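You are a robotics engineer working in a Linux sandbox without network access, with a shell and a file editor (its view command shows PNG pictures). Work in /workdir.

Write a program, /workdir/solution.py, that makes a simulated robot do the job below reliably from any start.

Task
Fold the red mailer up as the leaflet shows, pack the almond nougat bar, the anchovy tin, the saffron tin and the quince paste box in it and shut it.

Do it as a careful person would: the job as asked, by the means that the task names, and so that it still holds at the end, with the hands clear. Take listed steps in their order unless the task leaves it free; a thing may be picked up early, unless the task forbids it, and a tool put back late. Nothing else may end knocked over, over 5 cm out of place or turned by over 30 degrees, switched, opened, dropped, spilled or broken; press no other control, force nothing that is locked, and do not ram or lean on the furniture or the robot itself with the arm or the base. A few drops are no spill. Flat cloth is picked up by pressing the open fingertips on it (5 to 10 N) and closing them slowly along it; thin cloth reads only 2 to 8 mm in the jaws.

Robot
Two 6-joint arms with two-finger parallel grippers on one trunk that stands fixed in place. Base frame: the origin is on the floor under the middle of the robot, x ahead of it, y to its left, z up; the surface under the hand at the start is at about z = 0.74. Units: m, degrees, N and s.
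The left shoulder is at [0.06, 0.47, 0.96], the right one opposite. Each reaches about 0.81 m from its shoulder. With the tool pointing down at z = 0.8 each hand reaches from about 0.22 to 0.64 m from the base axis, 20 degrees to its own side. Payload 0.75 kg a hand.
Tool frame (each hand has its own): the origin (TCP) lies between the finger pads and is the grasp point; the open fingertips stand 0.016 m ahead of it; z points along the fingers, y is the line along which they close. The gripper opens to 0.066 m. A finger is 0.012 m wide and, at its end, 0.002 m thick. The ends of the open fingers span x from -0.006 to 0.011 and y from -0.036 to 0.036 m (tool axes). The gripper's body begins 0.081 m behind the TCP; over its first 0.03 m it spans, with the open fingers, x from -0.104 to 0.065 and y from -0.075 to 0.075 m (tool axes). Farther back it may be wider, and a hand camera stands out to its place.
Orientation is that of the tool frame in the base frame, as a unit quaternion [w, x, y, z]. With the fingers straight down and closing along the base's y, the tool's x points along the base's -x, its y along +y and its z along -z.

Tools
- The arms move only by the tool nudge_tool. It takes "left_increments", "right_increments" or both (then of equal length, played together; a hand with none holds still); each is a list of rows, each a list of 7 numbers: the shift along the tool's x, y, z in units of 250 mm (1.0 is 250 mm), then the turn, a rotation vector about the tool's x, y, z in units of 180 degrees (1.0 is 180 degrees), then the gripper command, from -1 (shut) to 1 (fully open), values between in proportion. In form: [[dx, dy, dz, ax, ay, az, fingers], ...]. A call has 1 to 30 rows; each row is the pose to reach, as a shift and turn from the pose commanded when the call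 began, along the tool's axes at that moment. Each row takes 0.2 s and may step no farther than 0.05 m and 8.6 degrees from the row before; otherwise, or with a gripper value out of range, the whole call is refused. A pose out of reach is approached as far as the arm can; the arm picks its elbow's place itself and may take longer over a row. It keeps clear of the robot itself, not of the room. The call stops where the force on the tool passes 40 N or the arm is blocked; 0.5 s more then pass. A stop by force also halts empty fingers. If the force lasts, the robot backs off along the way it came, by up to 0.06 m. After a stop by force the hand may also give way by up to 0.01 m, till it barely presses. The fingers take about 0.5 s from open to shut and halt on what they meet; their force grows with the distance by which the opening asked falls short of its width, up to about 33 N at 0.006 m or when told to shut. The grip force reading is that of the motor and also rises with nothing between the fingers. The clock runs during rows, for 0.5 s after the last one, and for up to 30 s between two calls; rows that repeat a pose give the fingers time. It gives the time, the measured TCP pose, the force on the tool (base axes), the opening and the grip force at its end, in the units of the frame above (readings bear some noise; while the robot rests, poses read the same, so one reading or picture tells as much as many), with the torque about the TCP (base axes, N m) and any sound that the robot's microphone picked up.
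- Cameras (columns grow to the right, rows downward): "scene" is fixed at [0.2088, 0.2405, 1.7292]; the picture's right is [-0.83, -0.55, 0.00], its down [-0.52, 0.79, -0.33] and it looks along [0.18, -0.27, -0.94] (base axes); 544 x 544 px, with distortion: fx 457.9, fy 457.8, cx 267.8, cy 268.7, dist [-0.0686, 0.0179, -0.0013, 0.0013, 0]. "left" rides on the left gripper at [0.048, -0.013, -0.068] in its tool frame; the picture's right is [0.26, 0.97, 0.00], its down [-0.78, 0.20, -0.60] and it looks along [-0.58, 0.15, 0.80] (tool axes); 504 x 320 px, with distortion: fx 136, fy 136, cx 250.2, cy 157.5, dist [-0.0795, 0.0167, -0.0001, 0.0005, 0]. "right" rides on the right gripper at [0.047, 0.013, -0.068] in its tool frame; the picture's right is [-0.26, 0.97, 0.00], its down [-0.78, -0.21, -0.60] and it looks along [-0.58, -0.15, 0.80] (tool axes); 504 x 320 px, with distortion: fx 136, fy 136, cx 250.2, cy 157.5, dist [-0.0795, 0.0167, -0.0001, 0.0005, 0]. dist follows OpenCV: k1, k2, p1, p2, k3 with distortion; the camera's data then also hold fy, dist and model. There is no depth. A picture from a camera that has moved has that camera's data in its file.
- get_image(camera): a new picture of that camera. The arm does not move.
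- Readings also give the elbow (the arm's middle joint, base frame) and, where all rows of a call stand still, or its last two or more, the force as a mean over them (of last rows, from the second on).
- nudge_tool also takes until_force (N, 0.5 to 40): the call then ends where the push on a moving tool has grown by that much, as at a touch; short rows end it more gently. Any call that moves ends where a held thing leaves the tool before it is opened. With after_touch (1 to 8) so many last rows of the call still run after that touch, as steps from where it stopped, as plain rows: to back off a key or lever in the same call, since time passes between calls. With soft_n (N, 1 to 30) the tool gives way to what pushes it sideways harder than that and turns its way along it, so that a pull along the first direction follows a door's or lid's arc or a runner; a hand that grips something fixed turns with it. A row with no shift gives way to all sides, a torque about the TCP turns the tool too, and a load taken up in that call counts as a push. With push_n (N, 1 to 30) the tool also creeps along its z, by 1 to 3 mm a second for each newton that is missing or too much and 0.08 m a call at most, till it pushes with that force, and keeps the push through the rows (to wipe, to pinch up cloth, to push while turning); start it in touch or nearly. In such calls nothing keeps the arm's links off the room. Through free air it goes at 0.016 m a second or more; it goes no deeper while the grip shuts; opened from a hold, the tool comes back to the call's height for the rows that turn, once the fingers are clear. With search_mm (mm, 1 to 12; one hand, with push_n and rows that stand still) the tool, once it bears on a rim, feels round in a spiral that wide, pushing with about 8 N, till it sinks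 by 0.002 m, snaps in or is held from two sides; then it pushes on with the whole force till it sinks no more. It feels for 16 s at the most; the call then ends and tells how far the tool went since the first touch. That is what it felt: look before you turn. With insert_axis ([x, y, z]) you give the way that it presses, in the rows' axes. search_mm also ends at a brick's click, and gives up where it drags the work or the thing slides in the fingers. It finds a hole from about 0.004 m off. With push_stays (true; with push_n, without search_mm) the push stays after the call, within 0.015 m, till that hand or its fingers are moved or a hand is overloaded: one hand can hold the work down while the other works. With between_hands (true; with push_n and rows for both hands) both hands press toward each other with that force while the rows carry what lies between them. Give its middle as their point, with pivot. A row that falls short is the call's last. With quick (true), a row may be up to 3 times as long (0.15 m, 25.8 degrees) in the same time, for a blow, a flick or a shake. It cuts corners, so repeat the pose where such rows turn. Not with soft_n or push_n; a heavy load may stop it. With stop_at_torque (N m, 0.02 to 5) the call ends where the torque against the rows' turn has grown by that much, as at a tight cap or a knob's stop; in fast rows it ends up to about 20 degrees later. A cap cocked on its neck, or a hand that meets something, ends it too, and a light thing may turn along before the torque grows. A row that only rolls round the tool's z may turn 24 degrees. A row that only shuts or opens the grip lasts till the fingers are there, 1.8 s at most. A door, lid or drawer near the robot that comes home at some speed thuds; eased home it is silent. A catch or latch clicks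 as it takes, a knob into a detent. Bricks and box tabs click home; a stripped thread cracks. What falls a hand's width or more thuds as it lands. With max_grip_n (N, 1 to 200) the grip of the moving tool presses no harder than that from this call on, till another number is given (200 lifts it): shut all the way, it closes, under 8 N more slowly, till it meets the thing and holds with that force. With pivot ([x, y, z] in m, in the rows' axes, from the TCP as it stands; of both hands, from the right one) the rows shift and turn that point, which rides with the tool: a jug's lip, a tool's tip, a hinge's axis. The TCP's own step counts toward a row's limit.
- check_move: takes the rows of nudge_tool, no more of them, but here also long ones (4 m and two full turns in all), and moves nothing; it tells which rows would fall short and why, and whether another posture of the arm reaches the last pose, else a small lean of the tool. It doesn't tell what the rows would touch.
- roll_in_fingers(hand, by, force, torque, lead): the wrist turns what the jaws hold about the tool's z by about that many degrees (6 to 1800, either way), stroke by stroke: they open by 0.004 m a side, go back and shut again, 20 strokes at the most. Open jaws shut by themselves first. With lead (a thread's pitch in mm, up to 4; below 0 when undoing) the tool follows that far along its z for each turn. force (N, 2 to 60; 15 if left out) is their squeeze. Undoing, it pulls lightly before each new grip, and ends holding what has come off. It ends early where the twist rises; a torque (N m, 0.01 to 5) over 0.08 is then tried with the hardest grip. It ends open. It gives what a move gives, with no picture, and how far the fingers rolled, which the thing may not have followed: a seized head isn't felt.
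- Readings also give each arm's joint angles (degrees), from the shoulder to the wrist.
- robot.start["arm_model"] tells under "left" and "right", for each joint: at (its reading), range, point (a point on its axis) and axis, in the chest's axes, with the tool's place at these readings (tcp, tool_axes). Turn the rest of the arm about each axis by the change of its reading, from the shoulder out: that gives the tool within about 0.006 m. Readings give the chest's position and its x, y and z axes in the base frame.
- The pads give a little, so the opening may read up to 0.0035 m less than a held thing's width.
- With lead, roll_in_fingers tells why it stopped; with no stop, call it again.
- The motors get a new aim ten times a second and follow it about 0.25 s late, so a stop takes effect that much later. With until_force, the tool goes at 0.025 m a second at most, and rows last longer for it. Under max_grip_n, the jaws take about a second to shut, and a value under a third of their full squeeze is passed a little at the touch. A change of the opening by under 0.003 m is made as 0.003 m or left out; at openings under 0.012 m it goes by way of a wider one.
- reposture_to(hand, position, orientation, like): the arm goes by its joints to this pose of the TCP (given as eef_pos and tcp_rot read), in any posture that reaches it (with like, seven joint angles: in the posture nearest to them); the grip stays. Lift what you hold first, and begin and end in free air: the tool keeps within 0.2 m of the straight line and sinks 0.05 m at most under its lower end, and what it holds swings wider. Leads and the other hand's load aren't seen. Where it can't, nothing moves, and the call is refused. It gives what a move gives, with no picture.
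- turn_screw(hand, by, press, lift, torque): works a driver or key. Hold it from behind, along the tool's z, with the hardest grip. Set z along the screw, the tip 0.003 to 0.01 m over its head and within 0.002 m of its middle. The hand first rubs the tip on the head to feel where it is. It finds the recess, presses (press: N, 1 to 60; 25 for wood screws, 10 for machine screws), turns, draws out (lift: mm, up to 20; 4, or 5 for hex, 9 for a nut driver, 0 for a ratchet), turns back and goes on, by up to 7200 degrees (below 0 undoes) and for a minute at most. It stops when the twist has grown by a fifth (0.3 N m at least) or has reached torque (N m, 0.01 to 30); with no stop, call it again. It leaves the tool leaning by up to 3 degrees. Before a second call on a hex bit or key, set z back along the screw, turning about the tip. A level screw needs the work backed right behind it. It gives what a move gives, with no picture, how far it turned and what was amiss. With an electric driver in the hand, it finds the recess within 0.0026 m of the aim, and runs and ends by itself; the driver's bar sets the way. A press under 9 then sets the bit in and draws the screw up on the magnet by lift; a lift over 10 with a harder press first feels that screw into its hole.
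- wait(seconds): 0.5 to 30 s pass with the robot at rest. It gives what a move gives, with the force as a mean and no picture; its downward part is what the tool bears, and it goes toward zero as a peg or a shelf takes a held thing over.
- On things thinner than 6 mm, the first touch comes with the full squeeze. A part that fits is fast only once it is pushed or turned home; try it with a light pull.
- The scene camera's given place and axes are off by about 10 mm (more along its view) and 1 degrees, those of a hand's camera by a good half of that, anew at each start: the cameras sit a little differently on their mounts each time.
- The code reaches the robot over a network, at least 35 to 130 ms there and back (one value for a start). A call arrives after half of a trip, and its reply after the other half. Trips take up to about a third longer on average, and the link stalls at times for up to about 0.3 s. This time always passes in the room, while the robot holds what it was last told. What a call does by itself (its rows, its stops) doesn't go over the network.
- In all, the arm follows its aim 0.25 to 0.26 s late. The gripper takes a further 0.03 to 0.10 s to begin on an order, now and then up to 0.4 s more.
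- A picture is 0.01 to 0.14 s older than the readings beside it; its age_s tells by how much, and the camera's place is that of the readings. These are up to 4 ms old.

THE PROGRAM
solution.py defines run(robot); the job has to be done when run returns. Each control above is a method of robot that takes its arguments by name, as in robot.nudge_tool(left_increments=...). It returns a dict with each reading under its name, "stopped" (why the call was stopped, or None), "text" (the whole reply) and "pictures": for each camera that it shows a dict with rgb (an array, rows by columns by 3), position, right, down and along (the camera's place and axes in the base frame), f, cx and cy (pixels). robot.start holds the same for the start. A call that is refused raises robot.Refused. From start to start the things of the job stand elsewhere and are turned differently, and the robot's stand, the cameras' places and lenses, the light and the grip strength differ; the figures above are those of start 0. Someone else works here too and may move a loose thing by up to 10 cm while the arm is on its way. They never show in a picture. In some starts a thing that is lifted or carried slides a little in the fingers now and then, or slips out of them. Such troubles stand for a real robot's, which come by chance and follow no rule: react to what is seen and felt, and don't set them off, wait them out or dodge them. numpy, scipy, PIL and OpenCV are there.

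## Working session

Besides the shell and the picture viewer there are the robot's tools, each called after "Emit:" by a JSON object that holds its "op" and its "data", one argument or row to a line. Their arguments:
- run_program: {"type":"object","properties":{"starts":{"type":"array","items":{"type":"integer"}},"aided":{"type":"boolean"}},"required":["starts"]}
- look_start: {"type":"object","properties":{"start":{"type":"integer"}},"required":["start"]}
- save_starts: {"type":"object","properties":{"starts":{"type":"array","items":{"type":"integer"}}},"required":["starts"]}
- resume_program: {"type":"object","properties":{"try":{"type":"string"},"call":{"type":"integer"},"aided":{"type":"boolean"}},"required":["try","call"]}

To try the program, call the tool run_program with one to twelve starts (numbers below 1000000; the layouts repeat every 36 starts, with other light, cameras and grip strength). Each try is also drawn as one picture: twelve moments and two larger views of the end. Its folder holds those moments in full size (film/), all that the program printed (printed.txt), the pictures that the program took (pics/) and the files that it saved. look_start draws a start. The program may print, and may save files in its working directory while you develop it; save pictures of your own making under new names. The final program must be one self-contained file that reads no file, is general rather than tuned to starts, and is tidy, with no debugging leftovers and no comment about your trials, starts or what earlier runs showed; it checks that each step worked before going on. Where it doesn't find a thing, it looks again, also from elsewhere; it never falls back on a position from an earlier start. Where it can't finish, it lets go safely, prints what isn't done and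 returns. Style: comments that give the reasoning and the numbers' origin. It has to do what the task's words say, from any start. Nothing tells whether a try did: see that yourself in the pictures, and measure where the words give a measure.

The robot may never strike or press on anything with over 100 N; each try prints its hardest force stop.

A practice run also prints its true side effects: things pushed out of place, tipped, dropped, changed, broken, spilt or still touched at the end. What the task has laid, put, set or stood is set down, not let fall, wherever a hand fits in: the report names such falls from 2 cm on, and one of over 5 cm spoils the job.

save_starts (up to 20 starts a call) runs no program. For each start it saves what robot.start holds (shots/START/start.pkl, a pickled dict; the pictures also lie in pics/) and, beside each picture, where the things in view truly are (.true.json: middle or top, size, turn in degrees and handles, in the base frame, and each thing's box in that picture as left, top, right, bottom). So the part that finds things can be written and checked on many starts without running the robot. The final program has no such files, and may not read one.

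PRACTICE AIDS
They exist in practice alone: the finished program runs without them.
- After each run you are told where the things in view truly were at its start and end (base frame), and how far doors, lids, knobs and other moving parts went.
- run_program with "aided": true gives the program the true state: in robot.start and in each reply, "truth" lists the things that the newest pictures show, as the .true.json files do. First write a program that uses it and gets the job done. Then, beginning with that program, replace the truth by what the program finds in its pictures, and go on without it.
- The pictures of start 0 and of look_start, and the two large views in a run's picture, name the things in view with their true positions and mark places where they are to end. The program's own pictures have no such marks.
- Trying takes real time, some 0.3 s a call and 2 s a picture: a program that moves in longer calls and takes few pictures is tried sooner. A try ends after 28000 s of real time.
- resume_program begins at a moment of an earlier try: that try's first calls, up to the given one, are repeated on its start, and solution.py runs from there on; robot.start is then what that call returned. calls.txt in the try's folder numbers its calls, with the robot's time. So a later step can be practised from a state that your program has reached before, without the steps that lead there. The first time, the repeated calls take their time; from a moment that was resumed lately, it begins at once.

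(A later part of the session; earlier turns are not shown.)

```bash
cd /workdir && cat p/00_head.py p/10_math.py p/20_arm.py p/30_move.py
```

```text
"""Fold the red mailer, pack the four treats in it and shut it.

The arms are soft and read some degrees wrong, so both are first calibrated on the flat blank.
The left hand then folds while the right one holds the mailer down; the mailer is turned round
for its second side, because the tray is in the way on the right. The right hand packs.
A model of the mailer is fitted to new pictures after every step, and the next step is always
the first one that this model shows to be undone."""
import copy
import re
from contextlib import suppress

import cv2
import numpy as np
from scipy import ndimage

TABLE = 0.74        # height of the table top (m), from the task sheet
CARD = 0.0026       # thickness of the mailer's board
MM = 0.001
X, Y, Z = np.eye(3)


class Failed(Exception):
    """A step that could not be made to work."""


def vec(*parts):
    return np.array(parts, float)


def unit(v):
    return np.asarray(v, float) / np.linalg.norm(v)


def rotation(v):
    """Matrix of a rotation vector (radians)."""
    return cv2.Rodrigues(np.asarray(v, float))[0]


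def rotvec(R):
    return cv2.Rodrigues(np.ascontiguousarray(R))[0].ravel()


def about(axis, degrees):
    return rotation(unit(axis) * np.radians(degrees))


def squared_up(R):
    """The rotation nearest to a matrix of rounded readings."""
    u, _, v = np.linalg.svd(R)
    return u @ v


def from_quat(q):
    w, v = q[0], np.asarray(q[1:], float)
    return rotation(unit(v) * 2 * np.arctan2(np.linalg.norm(v), w))


def to_quat(R):
    v = rotvec(R)
    half = np.linalg.norm(v) / 2
    return [float(np.cos(half)), *map(float, unit(v) * np.sin(half))]


def tool_frame(fingers, closing):
    """Tool orientation from the way the fingers point and (roughly) the line they close along."""
    z = unit(fingers)
    y = unit(closing - z * (z @ closing))
    return np.column_stack([np.cross(y, z), y, z])


def cosd(a):
    return np.cos(np.radians(a))


def sind(a):
    return np.sin(np.radians(a))


# ---------------------------------------------------------------- arms

JOINTS = [0, 1, 3, 4, 5, 6]     # the readings list a seventh joint that never turns
TIP = vec(0.0025, 0, 0.016)     # middle of the shut fingertips, tool axes
STIFFNESS = vec(50, 230, 200, 70, 37, 10)   # N m per radian, estimated from how far the joints give


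class Arm:
    """Kinematics of one arm, and the errors of its readings.

    `errors` holds the 6 joints' zero offsets, the shift (3) and tilt (2) of the arm's foot,
    and the shift (3) and turn (3) of the hand camera on its mount."""

    def __init__(self, start, name):
        model, chest = start["arm_model"][name], np.array(start["chest position"])
        self.name = name
        self.zero = np.radians(np.array(model["at"])[JOINTS])
        self.limits = np.radians(np.array(model["range"])[JOINTS])
        self.points = np.array(model["point"])[JOINTS] + chest
        self.axes = np.array([unit(model["axis"][i]) for i in JOINTS])
        self.tcp = np.array(model["tcp"]) + chest
        self.tool = squared_up(np.array(model["tool_axes"]).T)
        self.shoulder = self.points[1]
        self.errors = np.zeros(17)
        self.aim = self.joints(start)       # the readings that the arm is meant to have
        self.way = np.zeros(6)              # which way each joint last turned, -1 to 1
        self.commanded = self.read(start)   # the pose that nudge_tool's rows start from
        self.in_step = False                # whether that is known exactly
        self.fingers = 1.0
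        (p, R), view = self.commanded, View(start["pictures"][name])
        self.mount = R.T @ (view.eye - p), R.T @ view.R

    def read(self, reply):
        return np.array(reply[self.name + "_eef_pos"]), from_quat(reply[self.name + "_tcp_rot"])

    def chain(self, q):
        """TCP position and orientation, and a point and the axis of each joint."""
        R, t, points, axes = np.eye(3), np.zeros(3), [], []
        for point, axis, angle in zip(self.points, self.axes, q - self.zero):
            points.append(R @ point + t)
            axes.append(R @ axis)
            R = R @ rotation(axis * angle)
            t = points[-1] - R @ point
        return R @ self.tcp + t, R @ self.tool, np.array(points), np.array(axes)

    def solve(self, p, R, q):
        """Joint angles near q that give this pose, or None."""
        for _ in range(80):
            at, turned, points, axes = self.chain(q)
            miss = np.r_[p - at, 0.3 * rotvec(R @ turned.T)]
            if np.linalg.norm(miss) < 2e-5:
                return q
            J = np.vstack([np.cross(axes, at - points).T, 0.3 * axes.T])
            step = J.T @ np.linalg.solve(J @ J.T + 1e-6 * np.eye(6), miss)
            q = q + step * min(1, 0.3 / np.abs(step).max())
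        return None

    def joints(self, reply):
        """Joint angles, refined by the TCP reading, which has more digits."""
        q = np.radians(np.array(reply[self.name + "_joint angles"])[JOINTS])
        refined = self.solve(*self.read(reply), q)
        return q if refined is None else refined

    def pose(self, q, errors=None):
        """True TCP pose at these joint readings."""
        e = self.errors if errors is None else errors
        (p, R), tilt = self.chain(q + e[:6])[:2], rotation(vec(*e[9:11], 0))
        return self.points[0] + tilt @ (p - self.points[0]) + e[6:9], tilt @ R

    def camera(self, q, errors=None):
        """True place and axes of the hand camera at these joint readings."""
        e = self.errors if errors is None else errors
        p, R = self.pose(q, e)
        return p + R @ (self.mount[0] + e[11:14]), R @ rotation(e[14:]) @ self.mount[1]

    def reach(self, p, R, q):
        """Joint readings near q at which the TCP truly has this pose, or None."""
        e, untilt = self.errors, rotation(-vec(*self.errors[9:11], 0))
        q = self.solve(self.points[0] + untilt @ (p - e[6:9] - self.points[0]), untilt @ R, q + e[:6])
        if q is None:
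            return None
        q = q - e[:6]
        return q if ((q > self.limits[:, 0] + 0.03) & (q < self.limits[:, 1] - 0.02)).all() else None

    def command(self, q, way):
        """What to ask of the joints so that they come to rest at q, turning that way.

        They trail by their friction, which grows with the load, and droop under the links'
        weight. The figures are a fit to readings of free moves."""
        p, R, points, axes = self.chain(q)
        links = ((points[1] + points[2]) / 2, 7.8, 1), ((points[2] + points[4]) / 2, 10.8, 2), (p - 0.12 * R[:, 2], 9.8, 5)
        load = np.array([sum(-weight * np.cross(axes[i], middle - points[i])[2] for middle, weight, last in links if i <= last)
                         for i in range(6)])
        friction = vec(0.26, 0.09, 0.31, 0.12, 0.08, 0.31) + vec(0, 0.07, 0.02, 0, 0.1, 0) * np.abs(load)
        return q + np.radians(way * friction - vec(0, 0.13, 0.12, 0.5, 0.4, 0) * load)

    def pressing(self, p, R, force, point=TIP):
        """The pose to aim for so that the soft joints press with this force (N) at the pose given."""
        if not np.any(force):
            return p, R
        q = self.reach(p, R, self.aim)
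        if q is None:
            raise Failed(f"the {self.name} hand can't reach {p.round(3)}")
        at, turned, points, axes = self.chain(q)
        return self.pose(q + np.cross(axes, at + turned @ point - points) @ force / STIFFNESS)

    def posture(self, p, R, flipped=False):
        """Joint readings for this true pose with the elbow up, or None.

        Flipped, the forearm is rolled over, which shifts the wrist's range of roll by half a turn."""
        wrist = p - 0.2 * R[:, 2] - self.shoulder
        q = np.radians(vec(0, 20, 90, 0, 60, 0))
        _, seed, points, axes = self.chain(q)
        ahead, rolls = points[4] - self.shoulder, np.sign(axes[5] @ seed[:, 2])
        q[0] = axes[0, 2] * (np.arctan2(wrist[1], wrist[0]) - np.arctan2(ahead[1], ahead[0]))
        turn = self.chain(q)[1].T @ R
        q[5] = rolls * np.arctan2(turn[1, 0] - turn[0, 1], turn[0, 0] + turn[1, 1])
        q = self.solve(p, R, q)
        if q is None:
            return None
        if q[4] > 0 if flipped else q[4] < 0 and np.cos(q[3]) < 0:
            q = q * vec(1, 1, 1, 1, -1, 1) + vec(0, 0, 0, np.pi, 0, np.pi)
        return self.reach(p, R, (q + np.pi) % (2 * np.pi) - np.pi)

    def within_reach(self, p, R):
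        """Whether a pose leaves shoulder and wrist some travel and the elbow bent: stretched out, the force reads far too high."""
        q = self.posture(p, R)
        return q is not None and q[1] < self.limits[1, 1] - 0.045 and q[2] > 0.5 and abs(q[5]) < 2.9

    def natural(self, p, tilt, roll=0.0, lean=0.0):
        """Orientation with the fingers tilted away from the shoulder, as reaches farthest."""
        out = unit((p - self.shoulder) * vec(1, 1, 0))
        side = np.cross(Z, out)
        return about(out, lean) @ tool_frame(out * sind(tilt) - Z * cosd(tilt), side) @ about(Z, roll)


class Mover:
    """Moves the hands through true poses, making up for the errors of the readings and for
    the joints' friction."""

    def __init__(self, robot):
        self.robot, self.reply = robot, robot.start
        self.left, self.right = Arm(robot.start, "left"), Arm(robot.start, "right")
        self.heard = ""         # the sounds picked up so far
        self.carrying = None    # the hand that has an item in it, and that item

    def where(self, arm):
        """True TCP pose, from the last readings."""
        return arm.pose(arm.joints(self.reply))

    def take_over(self, arm, q):
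        """Have the robot go by its joints to these angles, which also makes the commanded pose known."""
        p, R = arm.chain(arm.command(q, 0))[:2]
        self.reply = self.robot.reposture_to(hand=arm.name, position=[float(v) for v in p], orientation=to_quat(R),
                                             like=[float(v) for v in np.insert(np.degrees(q), 2, 0)])
        arm.aim, arm.way, arm.commanded, arm.in_step = q, np.zeros(6), (p, R), True

    def go(self, arm, path, step=0.04, turn=7.5, hold=1, **options):
        """Play way points (position, orientation, fingers; None keeps) in rows of `step` m and `turn` degrees at most."""
        (p, R), fingers, q, way, rows = arm.pose(arm.aim), arm.fingers, arm.aim, arm.way, []
        for point in path:
            to, turned, fingers = (old if new is None else new for old, new in zip((p, R, fingers), point))
            swing = rotvec(R.T @ turned)
            count = int(np.ceil(max(0.5, np.linalg.norm(to - p) / step, np.degrees(np.linalg.norm(swing)) / turn)))
            for part in np.arange(1, count + 1) / count:
                new = arm.reach(p + (to - p) * part, R @ rotation(swing * part), q)
                if new is None:
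                    raise Failed(f"the {arm.name} hand can't reach {to.round(3)}")
                way = np.clip(way + (new - q) / np.radians(0.08), -1, 1)
                # With the wrist nearly straight, a small turn of the tool is a large one of the forearm.
                pieces = 1 + int(np.abs(new - q).max() / np.radians(12))
                rows += [(arm.command(q + (new - q) * (i + 1) / pieces, way), fingers) for i in range(pieces)]
                q = new
            p, R = to, turned
        arm.aim, arm.way = q, way
        self.play({arm: rows + rows[-1:] * hold}, **options)

    def travel(self, goals, flipped=False):
        """Turn the joints evenly to a pose for each hand: for long ways through free air."""
        ends = {}
        for arm, (p, R, fingers) in goals.items():
            q = arm.posture(p, R, flipped)
            if q is None:
                raise Failed(f"the {arm.name} hand can't reach {p.round(3)}")
            if q[4] * arm.aim[4] < 0:
                self.turn_wrist_over(arm, q)
            ends[arm] = q, arm.fingers if fingers is None else fingers
        self.swing(ends)
        for arm in goals:
            if not arm.in_step:
                with suppress(self.robot.Refused):
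                    self.take_over(arm, arm.aim)

    def turn_wrist_over(self, arm, q):
        """Rows can't lead through a straight wrist, so that is left to the robot."""
        try:
            self.take_over(arm, q)
        except self.robot.Refused:
            # It refuses where the tool would swing wide. So the wrist is all but straightened first, high up.
            high = lambda q: vec(q[0], -0.3, 1.9, q[3], 0.2 * np.sign(q[4]), q[5])
            self.swing({arm: (high(arm.aim), arm.fingers)})
            self.take_over(arm, high(q))

    def swing(self, ends):
        """Turn the joints evenly to these angles; each hand also has a command for its fingers."""
        count = 1 + int(max((np.abs(q - arm.aim) / np.radians(vec(5, 5, 6, 7, 7, 7.5))).max() for arm, (q, _) in ends.items()))
        rows = {}
        for arm, (q, fingers) in ends.items():
            arm.way = np.clip(arm.way + (q - arm.aim) / np.radians(0.08), -1, 1)
            rows[arm] = [(arm.command(arm.aim + (q - arm.aim) * min(1, i / count), arm.way), fingers)
                         for i in range(1, count + 2)]
            arm.aim = q
        self.play(rows)

    def play(self, rows, **options):
        """Send rows of (joint command, fingers) in as many calls as nudge_tool's limits ask for."""
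        poses = {arm: [(*arm.chain(q)[:2], fingers) for q, fingers in part] for arm, part in rows.items()}
        while any(poses.values()):
            poses = self.split_up(poses)
            # A row's turn is a rotation vector from the call's start, so it has to stay under 180 degrees.
            count = min(30, *map(len, poses.values()))
            while any(np.trace(arm.commanded[1].T @ R) < -0.85 for arm in poses for _, R, _ in poses[arm][:count]):
                count -= 1
            increments = {}
            for arm in poses:
                p0, R0 = arm.commanded
                increments[arm.name + "_increments"] = [
                    [float(v) for v in (*R0.T @ (p - p0) / 0.25, *rotvec(R0.T @ R) / np.pi, fingers)]
                    for p, R, fingers in poses[arm][:count]]
                arm.commanded, arm.fingers = poses[arm][count - 1][:2], poses[arm][count - 1][2]
            self.reply = self.robot.nudge_tool(**increments, **options)
            self.heard += self.reply.get("heard", "")
            stopped = self.reply["stopped"] or ""
            if stopped or "out of reach" in self.reply["text"]:
                # The robot now holds the poses at which it stopped. The readings give those only to within
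                # 2 degrees, which would make a centimetre farther on.
                for arm in (self.left, self.right) if stopped else poses:
                    arm.commanded, arm.in_step = arm.read(self.reply), False
                # Card that slides on between the fingers is reported as lost, too. That is no reason to stop.
                row = re.search(r"row (\d+)", stopped)
                if not row or "left the tool" not in stopped or self.carrying:
                    for arm in rows:
                        arm.aim, arm.way = arm.joints(self.reply), np.zeros(6)
                    raise Failed(stopped or "a pose was out of reach")
                count = min(max(1, min(int(row[1]), count) - 1), max(map(len, poses.values())) - 1)
                # A hand that was pressing has to take that up again.
                length = max(map(len, poses.values()))
                for arm in {self.left, self.right} - set(poses):
                    poses[arm] = [(*arm.chain(arm.command(arm.aim, arm.way))[:2], arm.fingers)] * length
            poses = {arm: part[count:] for arm, part in poses.items()}

    @staticmethod
    def split_up(poses):
        """Put in further rows where a step is longer than the 0.05 m and 8.6 degrees allowed."""
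        out, last = {arm: [] for arm in poses}, {arm: arm.commanded for arm in poses}
        for row in zip(*poses.values()):
            new = dict(zip(poses, row))
            swing = {arm: rotvec(last[arm][1].T @ new[arm][1]) for arm in poses}
            count = 1 + int(max(max(np.linalg.norm(new[arm][0] - last[arm][0]) / 0.049,
                                    np.degrees(np.linalg.norm(swing[arm])) / 8.5) for arm in poses))
            for arm in poses:
                p, R = last[arm][:2]
                out[arm] += [(p + (new[arm][0] - p) * part, R @ rotation(swing[arm] * part), new[arm][2])
                             for part in np.arange(1, count + 1) / count]
            last = new
        return out
```

```bash
cd /workdir && cat p/40_mailer.py p/50_view.py p/55_items.py
```

```text
# ---------------------------------------------------------------- the mailer's shape
# Mailer axes: origin under the middle of its floor, x toward the lid, y left, z up.
# Outlines and creases are in mm, measured on the flat blank.

def mirrored(half):
    return half + [(x, -y) for x, y in half[::-1]]


def blank():
    """name: (parent, a point of the crease, direction from the crease into the panel, outline)"""
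    panels = {
        "floor": (None, (0, 0), (1, 0), mirrored([(-59, 94.9), (-59, 98.3), (59, 98.3), (59, 94.9)])),
        "front": ("floor", (-59, 0), (-1, 0), mirrored([(-106.5, 3), (-109, 7.5), (-113, 10), (-116.2, 10.5),
                                                        (-116.2, 94.9), (-59, 94.9)])),
        "back": ("floor", (59, 0), (1, 0), mirrored([(59, 94.9), (116.2, 94.9), (117, 87.1)])),
        "lid": ("back", (117, 0), (1, 0), mirrored([(117, 87.1), (231, 87.1), (231.6, 81.7)])),
        "tuck": ("lid", (231.6, 0), (1, 0), mirrored([(231.6, 81.7), (265, 81.7), (272, 80.3), (277.5, 76.5),
                                                      (281.4, 70.6), (282.8, 63.7)])),
    }
    ear = [(61, 94.9), (61, 146), (65, 149.7), (97.8, 149.7), (111, 126), (114, 94.9)]
    wing = [(119, 87.1), (124.5, 102.5), (135.3, 115.7), (150.5, 127), (167.4, 135.8), (207, 135.8), (223, 87.1)]
    for side, s in (("left", 1), ("right", -1)):
        for name, parent, crease, outline in (
                ("front ear", "front", 94.9, [(-x, y) for x, y in ear]),
                ("back ear", "back", 94.9, ear),
                ("wing", "lid", 87.1, wing),
                ("outer", "floor", 98.3, [(-59, 98.3), (-59, 156.3), (59, 156.3), (59, 98.3)]),
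                ("rim", side + " outer", 156.3, [(-55.5, 156.3), (-55.3, 163), (55.3, 163), (55.5, 156.3)]),
                ("inner", side + " rim", 163, [(-55.3, 163), (-53.6, 218.7), (53.6, 218.7), (55.3, 163)])):
            panels[f"{side} {name}"] = parent, (0, s * crease), (0, s), [(x, s * y) for x, y in outline]
    return panels


PANELS = blank()
NAMES = list(PANELS)
GRID, GRID_ORIGIN = 0.25, vec(-125, -230)   # mm: cell and corner of the map of the blank


def panel_map():
    """Which panel (its number + 1) lies at each cell of the flat blank."""
    cells = np.zeros((1680, 1840), np.uint8)
    fill = lambda outline, value: cv2.fillPoly(
        cells, [np.round((np.array(outline) - GRID_ORIGIN)[:, ::-1] / GRID * 16).astype(np.int32)], value, shift=4)
    for i, name in enumerate(NAMES):
        fill(PANELS[name][3], i + 1)
    for sx in (1, -1):
        for sy in (1, -1):      # the slots that the tabs click into
            fill([(sx * x, sy * y) for x, y in ((18.5, 88.9), (18.5, 93.7), (43, 93.7), (43, 88.9))], 0)
    return cells


PANEL_MAP = panel_map()


def panel_at(flat):
    cell = np.round((flat[..., :2] / MM - GRID_ORIGIN) / GRID).clip(0, vec(*PANEL_MAP.shape) - 1).astype(int)
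    return PANEL_MAP[cell[..., 0], cell[..., 1]].astype(int) - 1


def edge_samples():
    """Points every 4 mm along the panels' outlines, their directions, and their panels."""
    points, directions, owners = [], [], []
    for i, name in enumerate(NAMES):
        outline = np.array([(x, y, 0) for x, y in PANELS[name][3]]) * MM
        for a, b in zip(outline, np.roll(outline, -1, 0)):
            count = int(np.linalg.norm(b - a) / (4 * MM))
            for part in (np.arange(count) + 0.5) / max(count, 1):
                point = a + (b - a) * part
                beside = panel_at(point + np.outer([1, -1], np.cross(unit(b - a), Z)) * 0.6 * MM)
                if beside.max() == i or beside.min() < 0:   # a crease is sampled once only
                    points.append(point)
                    directions.append(unit(b - a))
                    owners.append(i)
    return np.array(points), np.array(directions), np.array(owners)


EDGE_POINTS, EDGE_DIRECTIONS, EDGE_OWNERS = edge_samples()
CORNERS = np.array([(x, y, 0) for name in NAMES for x, y in PANELS[name][3]]) * MM
CORNER_OWNERS = np.array([i for i, name in enumerate(NAMES) for _ in PANELS[name][3]])
CORNER_STARTS = np.flatnonzero(np.diff(CORNER_OWNERS, prepend=-1))


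def carries(crease, panel):
    return panel is not None and (panel == crease or carries(crease, PANELS[panel][0]))


CARRIES = np.array([[carries(crease, panel) for crease in NAMES] for panel in NAMES])


def lit(up):
    """How light a face is whose normal has this upward part: light comes from above."""
    return np.clip(1.2 * up, 0, 1)


class Mailer:
    """Where the mailer lies and how far each crease is folded (degrees, 0 is flat)."""

    def __init__(self, x, y, yaw):
        self.place = vec(x, y, yaw)
        self.folds = dict.fromkeys(NAMES[1:], 0.0)

    def copy(self, **folds):
        other = Mailer(*self.place)
        other.folds = {**self.folds, **folds}
        return other

    @property
    def axes(self):
        return about(Z, self.place[2])

    def point(self, x, y, z):
        """Base-frame position of a point given in mailer axes (mm)."""
        return vec(*self.place[:2], TABLE) + self.axes @ vec(x, y, z) * MM

    def frames(self):
        """For each panel: rotation and shift from the flat blank to the base frame, and its crease."""
        out = {"floor": (self.axes, self.point(0, 0, CARD / MM / 2), self.point(0, 0, 0), Z)}
        for name in NAMES[1:]:
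            parent, on, into, _ = PANELS[name]
            R, t = out[parent][:2]
            on, axis = vec(*on, 0) * MM, vec(into[1], -into[0], 0)
            turned = R @ rotation(axis * np.radians(self.folds[name]))
            out[name] = turned, t + R @ on - turned @ on, t + R @ on, R @ axis
        return [np.array(part) for part in zip(*out.values())]

    def corners(self):
        turns, shifts = self.frames()[:2]
        return np.einsum("nij,nj->ni", turns[CORNER_OWNERS], CORNERS) + shifts[CORNER_OWNERS]

    def on_panel(self, name, flat, R):
        """Base-frame position and orientation of a pose given on the flat blank (mm)."""
        turn, shift = (part[NAMES.index(name)] for part in self.frames()[:2])
        return turn @ vec(*flat) * MM + shift, turn @ R

    def touches(self, points, margin=0.004):
        """Whether any of the points is this near to a panel."""
        for i, (R, t) in enumerate(zip(*self.frames()[:2])):
            flat = (points - t) @ R
            if (panel_at(flat[np.abs(flat[:, 2]) < margin]) == i).any():
                return True
        return False

    def cast(self, eye, rays):
        """What rays meet: 1 for a red face, 0 for a brown cut edge or nothing; how light it is; and how far off."""
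        red, light, depth = np.zeros(rays.shape[:-1]), np.ones(rays.shape[:-1]), np.full(rays.shape[:-1], np.inf)
        for i, (R, t) in enumerate(zip(*self.frames()[:2])):
            start, along = (eye - t) @ R, rays @ R
            slope = np.where(np.abs(along[..., 2]) < 1e-6, 1e-6, along[..., 2])
            fars = [(level * np.sign(start[2]) * CARD / 2 - start[2]) / slope for level in (-1, 0, 1)]
            panels = [panel_at(start + along * far[..., None]) for far in fars]
            # A ray that misses the near face but enters the board has met a crease or a cut edge.
            for far, panel, slack in zip(fars, panels, (0, 0, 0.5 * MM)):
                hit = (panel == i) & (far > 0) & (far < depth + slack)
                red[hit], depth[hit] = panels[2][hit] >= 0, far[hit]
                light[hit] = np.where(red[hit], lit(R[2, 2] * np.sign(start[2])), 1)
        return red, light, depth


# ---------------------------------------------------------------- seeing the mailer

class View:
    """A picture and the pose of its camera (R: columns right, down, along; eye: its place)."""

    def __init__(self, picture):
        self.rgb = picture["rgb"]
        self.R = squared_up(np.column_stack([picture["right"], picture["down"], picture["along"]]))
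        self.eye = np.array(picture["position"], float)
        self.lens = np.array([[picture["f"], 0, picture["cx"]], [0, picture["fy"], picture["cy"]], [0, 0, 1]])
        self.dist = np.array(picture["dist"], float)
        colour = cv2.GaussianBlur(self.rgb.astype(np.float32), (0, 0), 0.6) + 6
        r, g, b = np.moveaxis(colour, -1, 0)
        # Wood, greys and white have green halfway between red and blue; the board has far less.
        red = 3 * (r - 2 * g + b) / (r + g + b)
        bright = colour.max(-1)
        board = red[(red > 0.3) & (bright > 70)]
        self.red = np.clip(red / (np.median(board) if len(board) > 200 else 0.6), 0, 1)
        self.dark = ((bright < 48) & (r - g < 18)) | ((bright < 85) & (self.red < 0.6) & (r - b < 0.25 * r))   # the grippers
        grey = np.ptp(colour, axis=-1) < 0.12 * bright                                                         # the arms
        # An upright face is half as bright as one that looks up.
        self.light = np.clip(2 * r / np.percentile(np.append(r[self.red > 0.8], 200), 95) - 1, -0.3, 1)
        votes = np.where(self.dark | grey, -0.05, np.clip(2 * self.red - 1, -1, 1))
        votes = np.dstack([votes, np.maximum(votes, 0) * np.clip(self.light - 0.5, -0.5, 0.5)]).astype(np.float32)
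        self.votes = cv2.resize(votes, None, fx=0.5, fy=0.5, interpolation=cv2.INTER_AREA)
        self.votes /= max(np.maximum(self.votes[..., 0], 0).sum(), 1500)
        self.lab = cv2.cvtColor(colour / 261, cv2.COLOR_RGB2Lab)
        self.lab_layers = cv2.split(self.lab)
        self.free = np.pad(np.ones(np.array(red.shape) - 6, np.float32), 3)     # where the hand's own fingers aren't

    def mask_fingers(self, p, R, opening):
        """Mark the two wedges that the fingers of the camera's own hand cover."""
        for side in (1, -1):
            corners = np.array([(10, 0, 18), (10, 4, 18), (-4, -1, 18), (14, 16, 0), (-12, -1, 0)]) * vec(1, side, 1) * MM
            *tip, outer, inner = self.project(p + (corners + Y * side * opening / 2) @ R.T)
            wedge = np.array([*tip, tip[1] + 40 * (outer - tip[1]), tip[2] + 40 * (inner - tip[2])])
            cv2.fillConvexPoly(self.free, cv2.convexHull(np.round(wedge).astype(np.int32)), 0)

    def project(self, points):
        local = (points - self.eye) @ self.R
        x, y = np.moveaxis(local[..., :2] / np.maximum(local[..., 2:], 1e-3), -1, 0)
        k1, k2, p1, p2, _ = self.dist
        r2 = x * x + y * y
        radial = 1 + k1 * r2 + k2 * r2 * r2
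        bent = np.stack([x * radial + 2 * p1 * x * y + p2 * (r2 + 2 * x * x),
                         y * radial + 2 * p2 * x * y + p1 * (r2 + 2 * y * y)], -1)
        return bent * self.lens.diagonal()[:2] + self.lens[:2, 2]

    def rays(self, pixels):
        flat = cv2.undistortPointsIter(pixels.reshape(-1, 1, 2).astype(float), self.lens, self.dist, None, None,
                                       (cv2.TERM_CRITERIA_COUNT, 12, 0)).reshape(pixels.shape)
        rays = np.concatenate([flat, np.ones_like(flat[..., :1])], -1) @ self.R.T
        return rays / np.linalg.norm(rays, axis=-1, keepdims=True)

    def inside(self, pixels, margin=0):
        return ((pixels >= margin) & (pixels <= vec(*self.red.shape[::-1]) - 1 - margin)).all(-1)

    def sample(self, image, pixels):
        return ndimage.map_coordinates(np.asarray(image, np.float32), [pixels[..., 1], pixels[..., 0]], order=1, mode="nearest")

    def shift(self, twist):
        self.eye, self.R = self.eye + twist[:3], rotation(twist[3:]) @ self.R

    def overlap(self, corners):
        """How much red, less other things, lies within the outlines of these panels, and how well
        their light and shade agree; in units of the red in view."""
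        drawing = np.zeros_like(self.votes)
        local = (corners - self.eye) @ self.R
        # The lens model holds only within the picture, so far-off corners are drawn in to its border.
        local[:, 2] = np.maximum(local[:, 2], np.linalg.norm(local[:, :2], axis=1) / 2.6)
        pixels = np.round(((self.project(local @ self.R.T + self.eye) + 0.5) / 2 - 0.5) * 16).astype(np.int32)
        middles = np.add.reduceat(corners, CORNER_STARTS) / np.bincount(CORNER_OWNERS)[:, None]
        normals = np.cross(corners[CORNER_STARTS] - middles, corners[CORNER_STARTS + 1] - middles)
        up = normals[:, 2] / np.linalg.norm(normals, axis=1) * np.sign(((self.eye - middles) * normals).sum(1))
        outlines, lights = np.split(pixels, CORNER_STARTS[1:]), 2 * lit(up) - 1
        for i in np.argsort(-np.linalg.norm(middles - self.eye, axis=1)):
            cv2.fillPoly(drawing, [outlines[i]], (1, float(lights[i])), shift=4)
        return float(np.vdot(drawing, self.votes))

    def match(self, mailer, reach):
        """Look for the mailer's edges up to `reach` pixels from where the model has them.

        Across each edge the model's profile of redness is slid along the picture's. Gives, for
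        the edges that should show, their panel, whether they were found, by how many pixels
        they are off, their place, and how their picture moves as that place does."""
        turns, shifts = mailer.frames()[:2]
        points = np.einsum("nij,nj->ni", turns[EDGE_OWNERS], EDGE_POINTS) + shifts[EDGE_OWNERS]
        pixels = self.project(points)
        keep = self.inside(pixels, 4) & ((points - self.eye) @ self.R[:, 2] > 0.02)
        points, pixels, owners = points[keep], pixels[keep], EDGE_OWNERS[keep]
        if not keep.any():
            return owners, np.zeros(0, bool), np.zeros(0), points, points
        moves = np.stack([self.project(points + axis * 1e-4) - pixels for axis in (X, Y, Z)], -1) / 1e-4
        along = np.einsum("nij,njk,nk->ni", moves, turns[owners], EDGE_DIRECTIONS[keep])
        across = along[:, ::-1] * vec(1, -1) / (np.linalg.norm(along, axis=1, keepdims=True) + 1e-9)
        line = lambda half: pixels[:, None] + across[:, None] * np.arange(-half, half + 0.01, 0.25)[:, None]
        red, light, depth = mailer.cast(self.eye, self.rays(line(4.5)))
        open_view = depth[:, 16:21].max(1) > np.linalg.norm(points - self.eye, axis=1) - 6 * MM
        profile, shade = (ndimage.gaussian_filter1d(part, 3.6, axis=1, mode="nearest") for part in (red, light))
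        slide = lambda image: np.lib.stride_tricks.sliding_window_view(self.sample(image, line(4.5 + reach)), 37, axis=1)
        # Where there is board on both sides, the step from light to shade counts too. Its size varies with the lamps.
        stepped = np.isfinite(depth).all(1) & (np.abs(shade[:, 0] - shade[:, -1]) > 0.4)
        shade, seen = (shade - shade.mean(1, keepdims=True))[:, None], slide(self.light)
        seen = seen - seen.mean(-1, keepdims=True)
        gain = ((seen * shade).mean(-1) / (shade.var(-1) + 1e-6)).clip(0.5, 1.6)
        cost = ((slide(self.red) - profile[:, None]) ** 2).mean(-1) + stepped[:, None] * ((seen / gain[..., None] - shade) ** 2).mean(-1)
        cost /= profile.var(1, keepdims=True) + stepped[:, None] * shade.var(-1) + 0.004
        offsets = np.linspace(-reach, reach, cost.shape[1])
        hidden = slide(self.dark | (self.free == 0)).mean(-1) > 0.12
        best = (cost + hidden * 9 + 0.15 * (offsets / reach) ** 2).argmin(1).clip(1, len(offsets) - 2)
        before, least, after = (cost[np.arange(len(best)), best + i] for i in (-1, 0, 1))
        off = offsets[best] + (0.125 * (before - after) / np.maximum(before - 2 * least + after, 1e-6)).clip(-0.25, 0.25)
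        found = (least < 0.55) & (least <= np.minimum(before, after) + 0.01) & ~hidden[np.arange(len(best)), best]
        shows = open_view & (stepped | (np.ptp(profile, axis=1) > 0.45)) & (found | ~hidden[:, len(offsets) // 2])
        return [part[shows] for part in (owners, found, off, points, np.einsum("ni,nij->nj", across, moves))]


def fit_outline(mailer, views, place_spread, fold_spreads):
    """Coarse fit: try steps of shrinking size, and keep those that lay the model over more red."""
    spreads = np.r_[place_spread, list(fold_spreads.values())]
    start = np.r_[mailer.place, [mailer.folds[name] for name in fold_spreads]]

    def score(x):
        values = start + x * spreads
        mailer.place = values[:3]
        mailer.folds.update(zip(fold_spreads, values[3:]))
        corners = mailer.corners()
        return sum(view.overlap(corners) for view in views) - 0.002 * x @ x

    x, random = np.zeros(len(start)), np.random.default_rng(0)
    best = score(x)
    for size in np.geomspace(1, 0.08, 10):
        for step in np.vstack([np.eye(len(x)), random.normal(size=(len(x), len(x))) / np.sqrt(len(x))]) * size:
            for sign in (1, -1):
                while (tried := score(x + sign * step)) > best:
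                    x, best = x + sign * step, tried
    return score(x)


def fit(mailer, views, place_spread, fold_spreads, reaches=(8, 5, 3, 2)):
    """Move the model and the cameras so that its edges meet those in the pictures.

    place_spread (m, m, degrees), fold_spreads (degrees by crease) and each view's `spread`
    (m, radians) say how far each may be off beforehand. Returns, by panel, how many edge
    points should show and how many were met, and the information matrix of the unknowns."""
    free = [NAMES.index(name) for name in fold_spreads]
    spreads = np.r_[place_spread, list(fold_spreads.values()), np.concatenate([np.repeat(v.spread, 3) for v in views])]
    moved = np.zeros(len(spreads))
    for reach in reaches:
        _, _, pivots, axes = mailer.frames()
        rows, misses, shown, met = [], [], np.zeros(len(NAMES)), np.zeros(len(NAMES))
        for i, view in enumerate(views):
            owners, found, off, points, gains = view.match(mailer, reach)
            np.add.at(shown, owners, 1)
            np.add.at(met, owners[found & (np.abs(off) < 1.5)], 1)
            owners, off, points, gains = owners[found], off[found], points[found], gains[found]
            J = np.zeros((len(off), len(spreads)))
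            J[:, :2] = gains[:, :2]
            for column, crease in enumerate([0] + free, 2):
                J[:, column] = (np.cross(axes[crease], points - pivots[crease]) * gains).sum(1) \
                    * CARRIES[owners, crease] * np.pi / 180
            first = 3 + len(free) + 6 * i
            J[:, first:first + 6] = -np.c_[gains, np.cross(points - view.eye, gains)]
            rows.append(J * spreads)
            misses.append(off)
        J, miss, step = np.vstack(rows), np.concatenate(misses), np.zeros(len(spreads))
        for scale in np.geomspace(reach, max(0.5, reach / 6), 8):
            # Neighbouring points err together, so each counts as no better than a pixel.
            weights = 1 / (1 + ((miss - J @ step) / scale) ** 2) ** 2 / max(1, reach / 3) ** 2
            information = J.T @ (J * weights[:, None]) + np.eye(len(spreads))
            step = np.linalg.solve(information, J.T @ (miss * weights) - moved)
        moved += step
        step = step * spreads
        mailer.place += step[:3]
        for name, change in zip(fold_spreads, step[3:]):
            mailer.folds[name] += change
        for view, twist in zip(views, step[3 + len(free):].reshape(-1, 6)):
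            view.shift(twist)
    return shown, met, information / np.outer(spreads + 1e-12, spreads + 1e-12)


class Fit:
    """The mailer's model fitted to some pictures, and how well they bear it out."""

    def __init__(self, mailer, views, folds, moved):
        self.mailer, views = mailer.copy(), [copy.copy(view) for view in views]
        overlap = fit_outline(self.mailer, views, (moved, moved, moved * 400), folds)
        shown, met, _ = fit(self.mailer, views, (0.004, 0.004, 2), {name: max(3, spread / 2) for name, spread in folds.items()},
                            (9, 6, 4, 2, 2))
        # The share of edges found is about 0.75 for a panel that is where the model has it, and 0.25 otherwise.
        self.agreement = met.sum() / max(shown.sum(), 60)
        self.support = dict(zip(NAMES, met / np.maximum(shown, 12)))
        self.score = met.sum() - shown.sum() / 2 + 500 * overlap


def search_around(mailer, views):
    """A copy of the model at the place within 14 cm and 60 degrees where it covers the most red."""
    corners = (mailer.corners() - mailer.point(0, 0, 0)) @ mailer.axes
    shifts = np.arange(-7, 8) * 0.02

    def covered(place):
        moved = corners @ about(Z, place[2]).T + vec(*place[:2], TABLE)
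        return sum(view.overlap(moved) for view in views)

    found = mailer.copy()
    found.place = max((mailer.place + vec(x, y, yaw) for x in shifts for y in shifts for yaw in range(-60, 61, 15)), key=covered)
    return found


# ---------------------------------------------------------------- seeing the items

# Length, width and height (mm), measured on the things. Longest first: that is the order of the search.
SIZES = {"tray": (290, 190, 13), "almond nougat bar": (135, 46, 17), "anchovy tin": (100, 46, 17),
         "quince paste box": (64, 46, 17), "saffron tin": (52, 36, 16)}
TRAY_FLOOR, TRAY_RIM = TABLE + 0.004, 0.006     # height of its floor, width of its rim


class Thing:
    """A flat box: the middle of its underside, and the way its length points (degrees)."""

    def __init__(self, name, foot, yaw, score=0.0):
        self.name, self.foot, self.yaw, self.score = name, np.array(foot, float), yaw, score
        self.size = vec(*SIZES[name]) * MM

    def shifted(self, shift, turn=0.0):
        return Thing(self.name, self.foot + shift, self.yaw + turn, self.score)

    def underside(self, part=0.75):
        """A grid over that part of its length and width. Reversed, it is mirrored in the middle."""
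        grid = np.stack(np.meshgrid(np.linspace(-1, 1, 25), np.linspace(-1, 1, 9), [0]), -1).reshape(-1, 3)
        return self.foot + grid * self.size * part / 2 @ about(Z, self.yaw).T

    def distance(self, points):
        """How far points lie outside its outline, seen from above; below 0 inside."""
        out = np.abs((points - self.foot) @ about(Z, self.yaw))[..., :2] - self.size[:2] / 2
        return np.linalg.norm(np.maximum(out, 0), axis=-1) + np.minimum(out.max(-1), 0)

    def outline(self):
        """Points along its four sides, short of the rounded corners, and the sides' outward directions."""
        points, normals = [], []
        for turn in range(4):
            axes, (ahead, along) = about(Z, self.yaw + 90 * turn), np.roll(self.size[:2], turn) / 2
            points.append(self.foot + axes[:, 0] * ahead + np.outer(np.linspace(-0.8, 0.8, 12) * along, axes[:, 1]))
            normals.append(axes[:, 0])
        return np.array(points), np.array(normals)


def likeness(name, rgb):
    """Where a picture has this thing's colour. Glare turns any of them white."""
    hue, strength, bright = np.moveaxis(cv2.cvtColor(rgb.astype(np.float32) / 255, cv2.COLOR_RGB2HSV), -1, 0)
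    if name == "tray":
        return ((strength < 0.3) & (bright < 0.8) | (bright < 0.2)).astype(np.float32)
    hues, strengths, least = {"almond nougat bar": ((22, 75), (0.05, 0.5), 0.4), "anchovy tin": ((190, 240), (0.22, 1), 0.2),
                              "quince paste box": ((18, 52), (0.4, 1), 0.45), "saffron tin": ((245, 325), (0.2, 1), 0.15)}[name]
    own = (hue > hues[0]) & (hue < hues[1]) & (strength >= strengths[0]) & (strength <= strengths[1]) & (bright > least)
    return np.maximum(own, 0.45 * ((strength < 0.4) & (bright > 0.8))).astype(np.float32)


def search_plane(name, views, middle, half, taken=()):
    """The likeliest place of a thing lying level within `half` (m) of `middle`.

    The pictures are laid flat on the plane of its top. A place scores by the colour edges along
    all four sides and by the colour between them. `taken` lists things that it can't overlap."""
    size, cell = vec(*SIZES[name]) * MM, 0.004 if name == "tray" else 0.002
    count = int((half + size[0] / 2) / cell) + 6
    span = np.arange(-count, count + 1) * cell
    plane = middle + np.stack([*np.meshgrid(span, span), np.full((len(span),) * 2, size[2])], -1)
    layers = []
    for view in views:
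        pixels = view.project(plane).astype(np.float32)
        flat = lambda image: cv2.remap(image, pixels[..., 0], pixels[..., 1], cv2.INTER_LINEAR)
        seen = flat(view.free) * ((plane - view.eye) @ view.R[:, 2] > 0.02)
        lab = cv2.GaussianBlur(flat(view.lab), (0, 0), 0.7)
        layers.append((seen, np.gradient(lab, axis=1), np.gradient(lab, axis=0), flat(likeness(name, view.rgb))))
    # What no picture shows counts as neither for nor against.
    merged = lambda maps: ((sum(layer[0] * part for layer, part in zip(layers, maps)) + 0.02)
                           / (sum(layer[0] for layer in layers) + 0.05)).astype(np.float32)
    colour = merged([layer[3] for layer in layers])
    for thing in taken:
        colour[thing.distance(plane) < -0.002] = -1
    allowed = (np.abs(plane - middle)[..., :2].max(-1) <= half).astype(np.float32)
    tensors = [((gx * gx).sum(-1), (gx * gy).sum(-1), (gy * gy).sum(-1)) for _, gx, gy, _ in layers]
    length, width = np.round(size[:2] / cell / 2).astype(int)
    wide, best = int(1.42 * count), Thing(name, middle, 0)
    for yaw in range(0, 180, 4):
        c, s = cosd(yaw), sind(yaw)
        steps = [np.sqrt(np.abs(xx * c * c + 2 * xy * c * s + yy * s * s)) - np.sqrt(np.abs(xx * s * s - 2 * xy * c * s + yy * c * c))
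                 for xx, xy, yy in tensors]
        back = np.array([[c, -s, count - wide * (c - s)], [s, c, count - wide * (s + c)]])
        turned = lambda image: cv2.warpAffine(image, back, (2 * wide + 1,) * 2, flags=cv2.INTER_LINEAR | cv2.WARP_INVERSE_MAP)
        ends, sides = (turned(merged([np.clip(sign * step / 7, 0, 1) for step in steps])) for sign in (1, -1))
        ends = cv2.dilate(cv2.blur(ends, (1, int(1.7 * width) | 1)), np.ones((1, 3)))
        sides = cv2.dilate(cv2.blur(sides, (int(1.7 * length) | 1, 1)), np.ones((3, 1)))
        four = np.array([np.roll(ends, length, 1), np.roll(ends, -length, 1), np.roll(sides, width, 0), np.roll(sides, -width, 0)])
        inside = cv2.blur(turned(colour), (2 * length - 1, 2 * width - 1))
        score = (2 * four.mean(0) + four.min(0)) / 3 * np.clip(inside / 0.5, 0, 1) * turned(allowed)
        row, column = np.unravel_index(score.argmax(), score.shape)
        if score[row, column] > best.score:
            best = Thing(name, middle + about(Z, yaw) @ vec(column - wide, row - wide, 0) * cell, yaw, float(score[row, column]))
    return best


def refine(thing, view):
    """Shift and turn a thing's model till its silhouette lies on the sharpest colour edges of one picture."""
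    def contrast(x):
        points, normals = thing.shifted(vec(*x[:2], 0), x[2]).outline()
        total = 0.0
        for side, normal in zip(points, normals):
            # A side that faces the camera has an edge at its foot as well as at its top.
            facing = (view.eye - side[0]) @ normal > 0
            for height, weight in ((0, 0.6), (thing.size[2], 0.4)) if facing else ((thing.size[2], 1),):
                pixels = view.project(side + Z * height)
                across = unit((pixels[-1] - pixels[0])[::-1] * vec(1, -1))
                step = np.linalg.norm([view.sample(layer, pixels + across) - view.sample(layer, pixels - across)
                                       for layer in view.lab_layers], axis=0)
                total += weight * np.mean(view.sample(view.free, pixels) * step / (step + 20))
        return total

    moves = np.diag([MM, MM, 60 * MM / thing.size[0]])
    moves[:2, :2] = about(Z, thing.yaw)[:2, :2].T * MM
    x, best = np.zeros(3), 0.0
    for spread in (5, 3, 1):
        for move in moves:
            best, x = max(((contrast(x + move * step), x + move * step) for step in np.linspace(-spread, spread, 11)), key=lambda pair: pair[0])
    return thing.shifted(vec(*x[:2], 0), x[2])
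```

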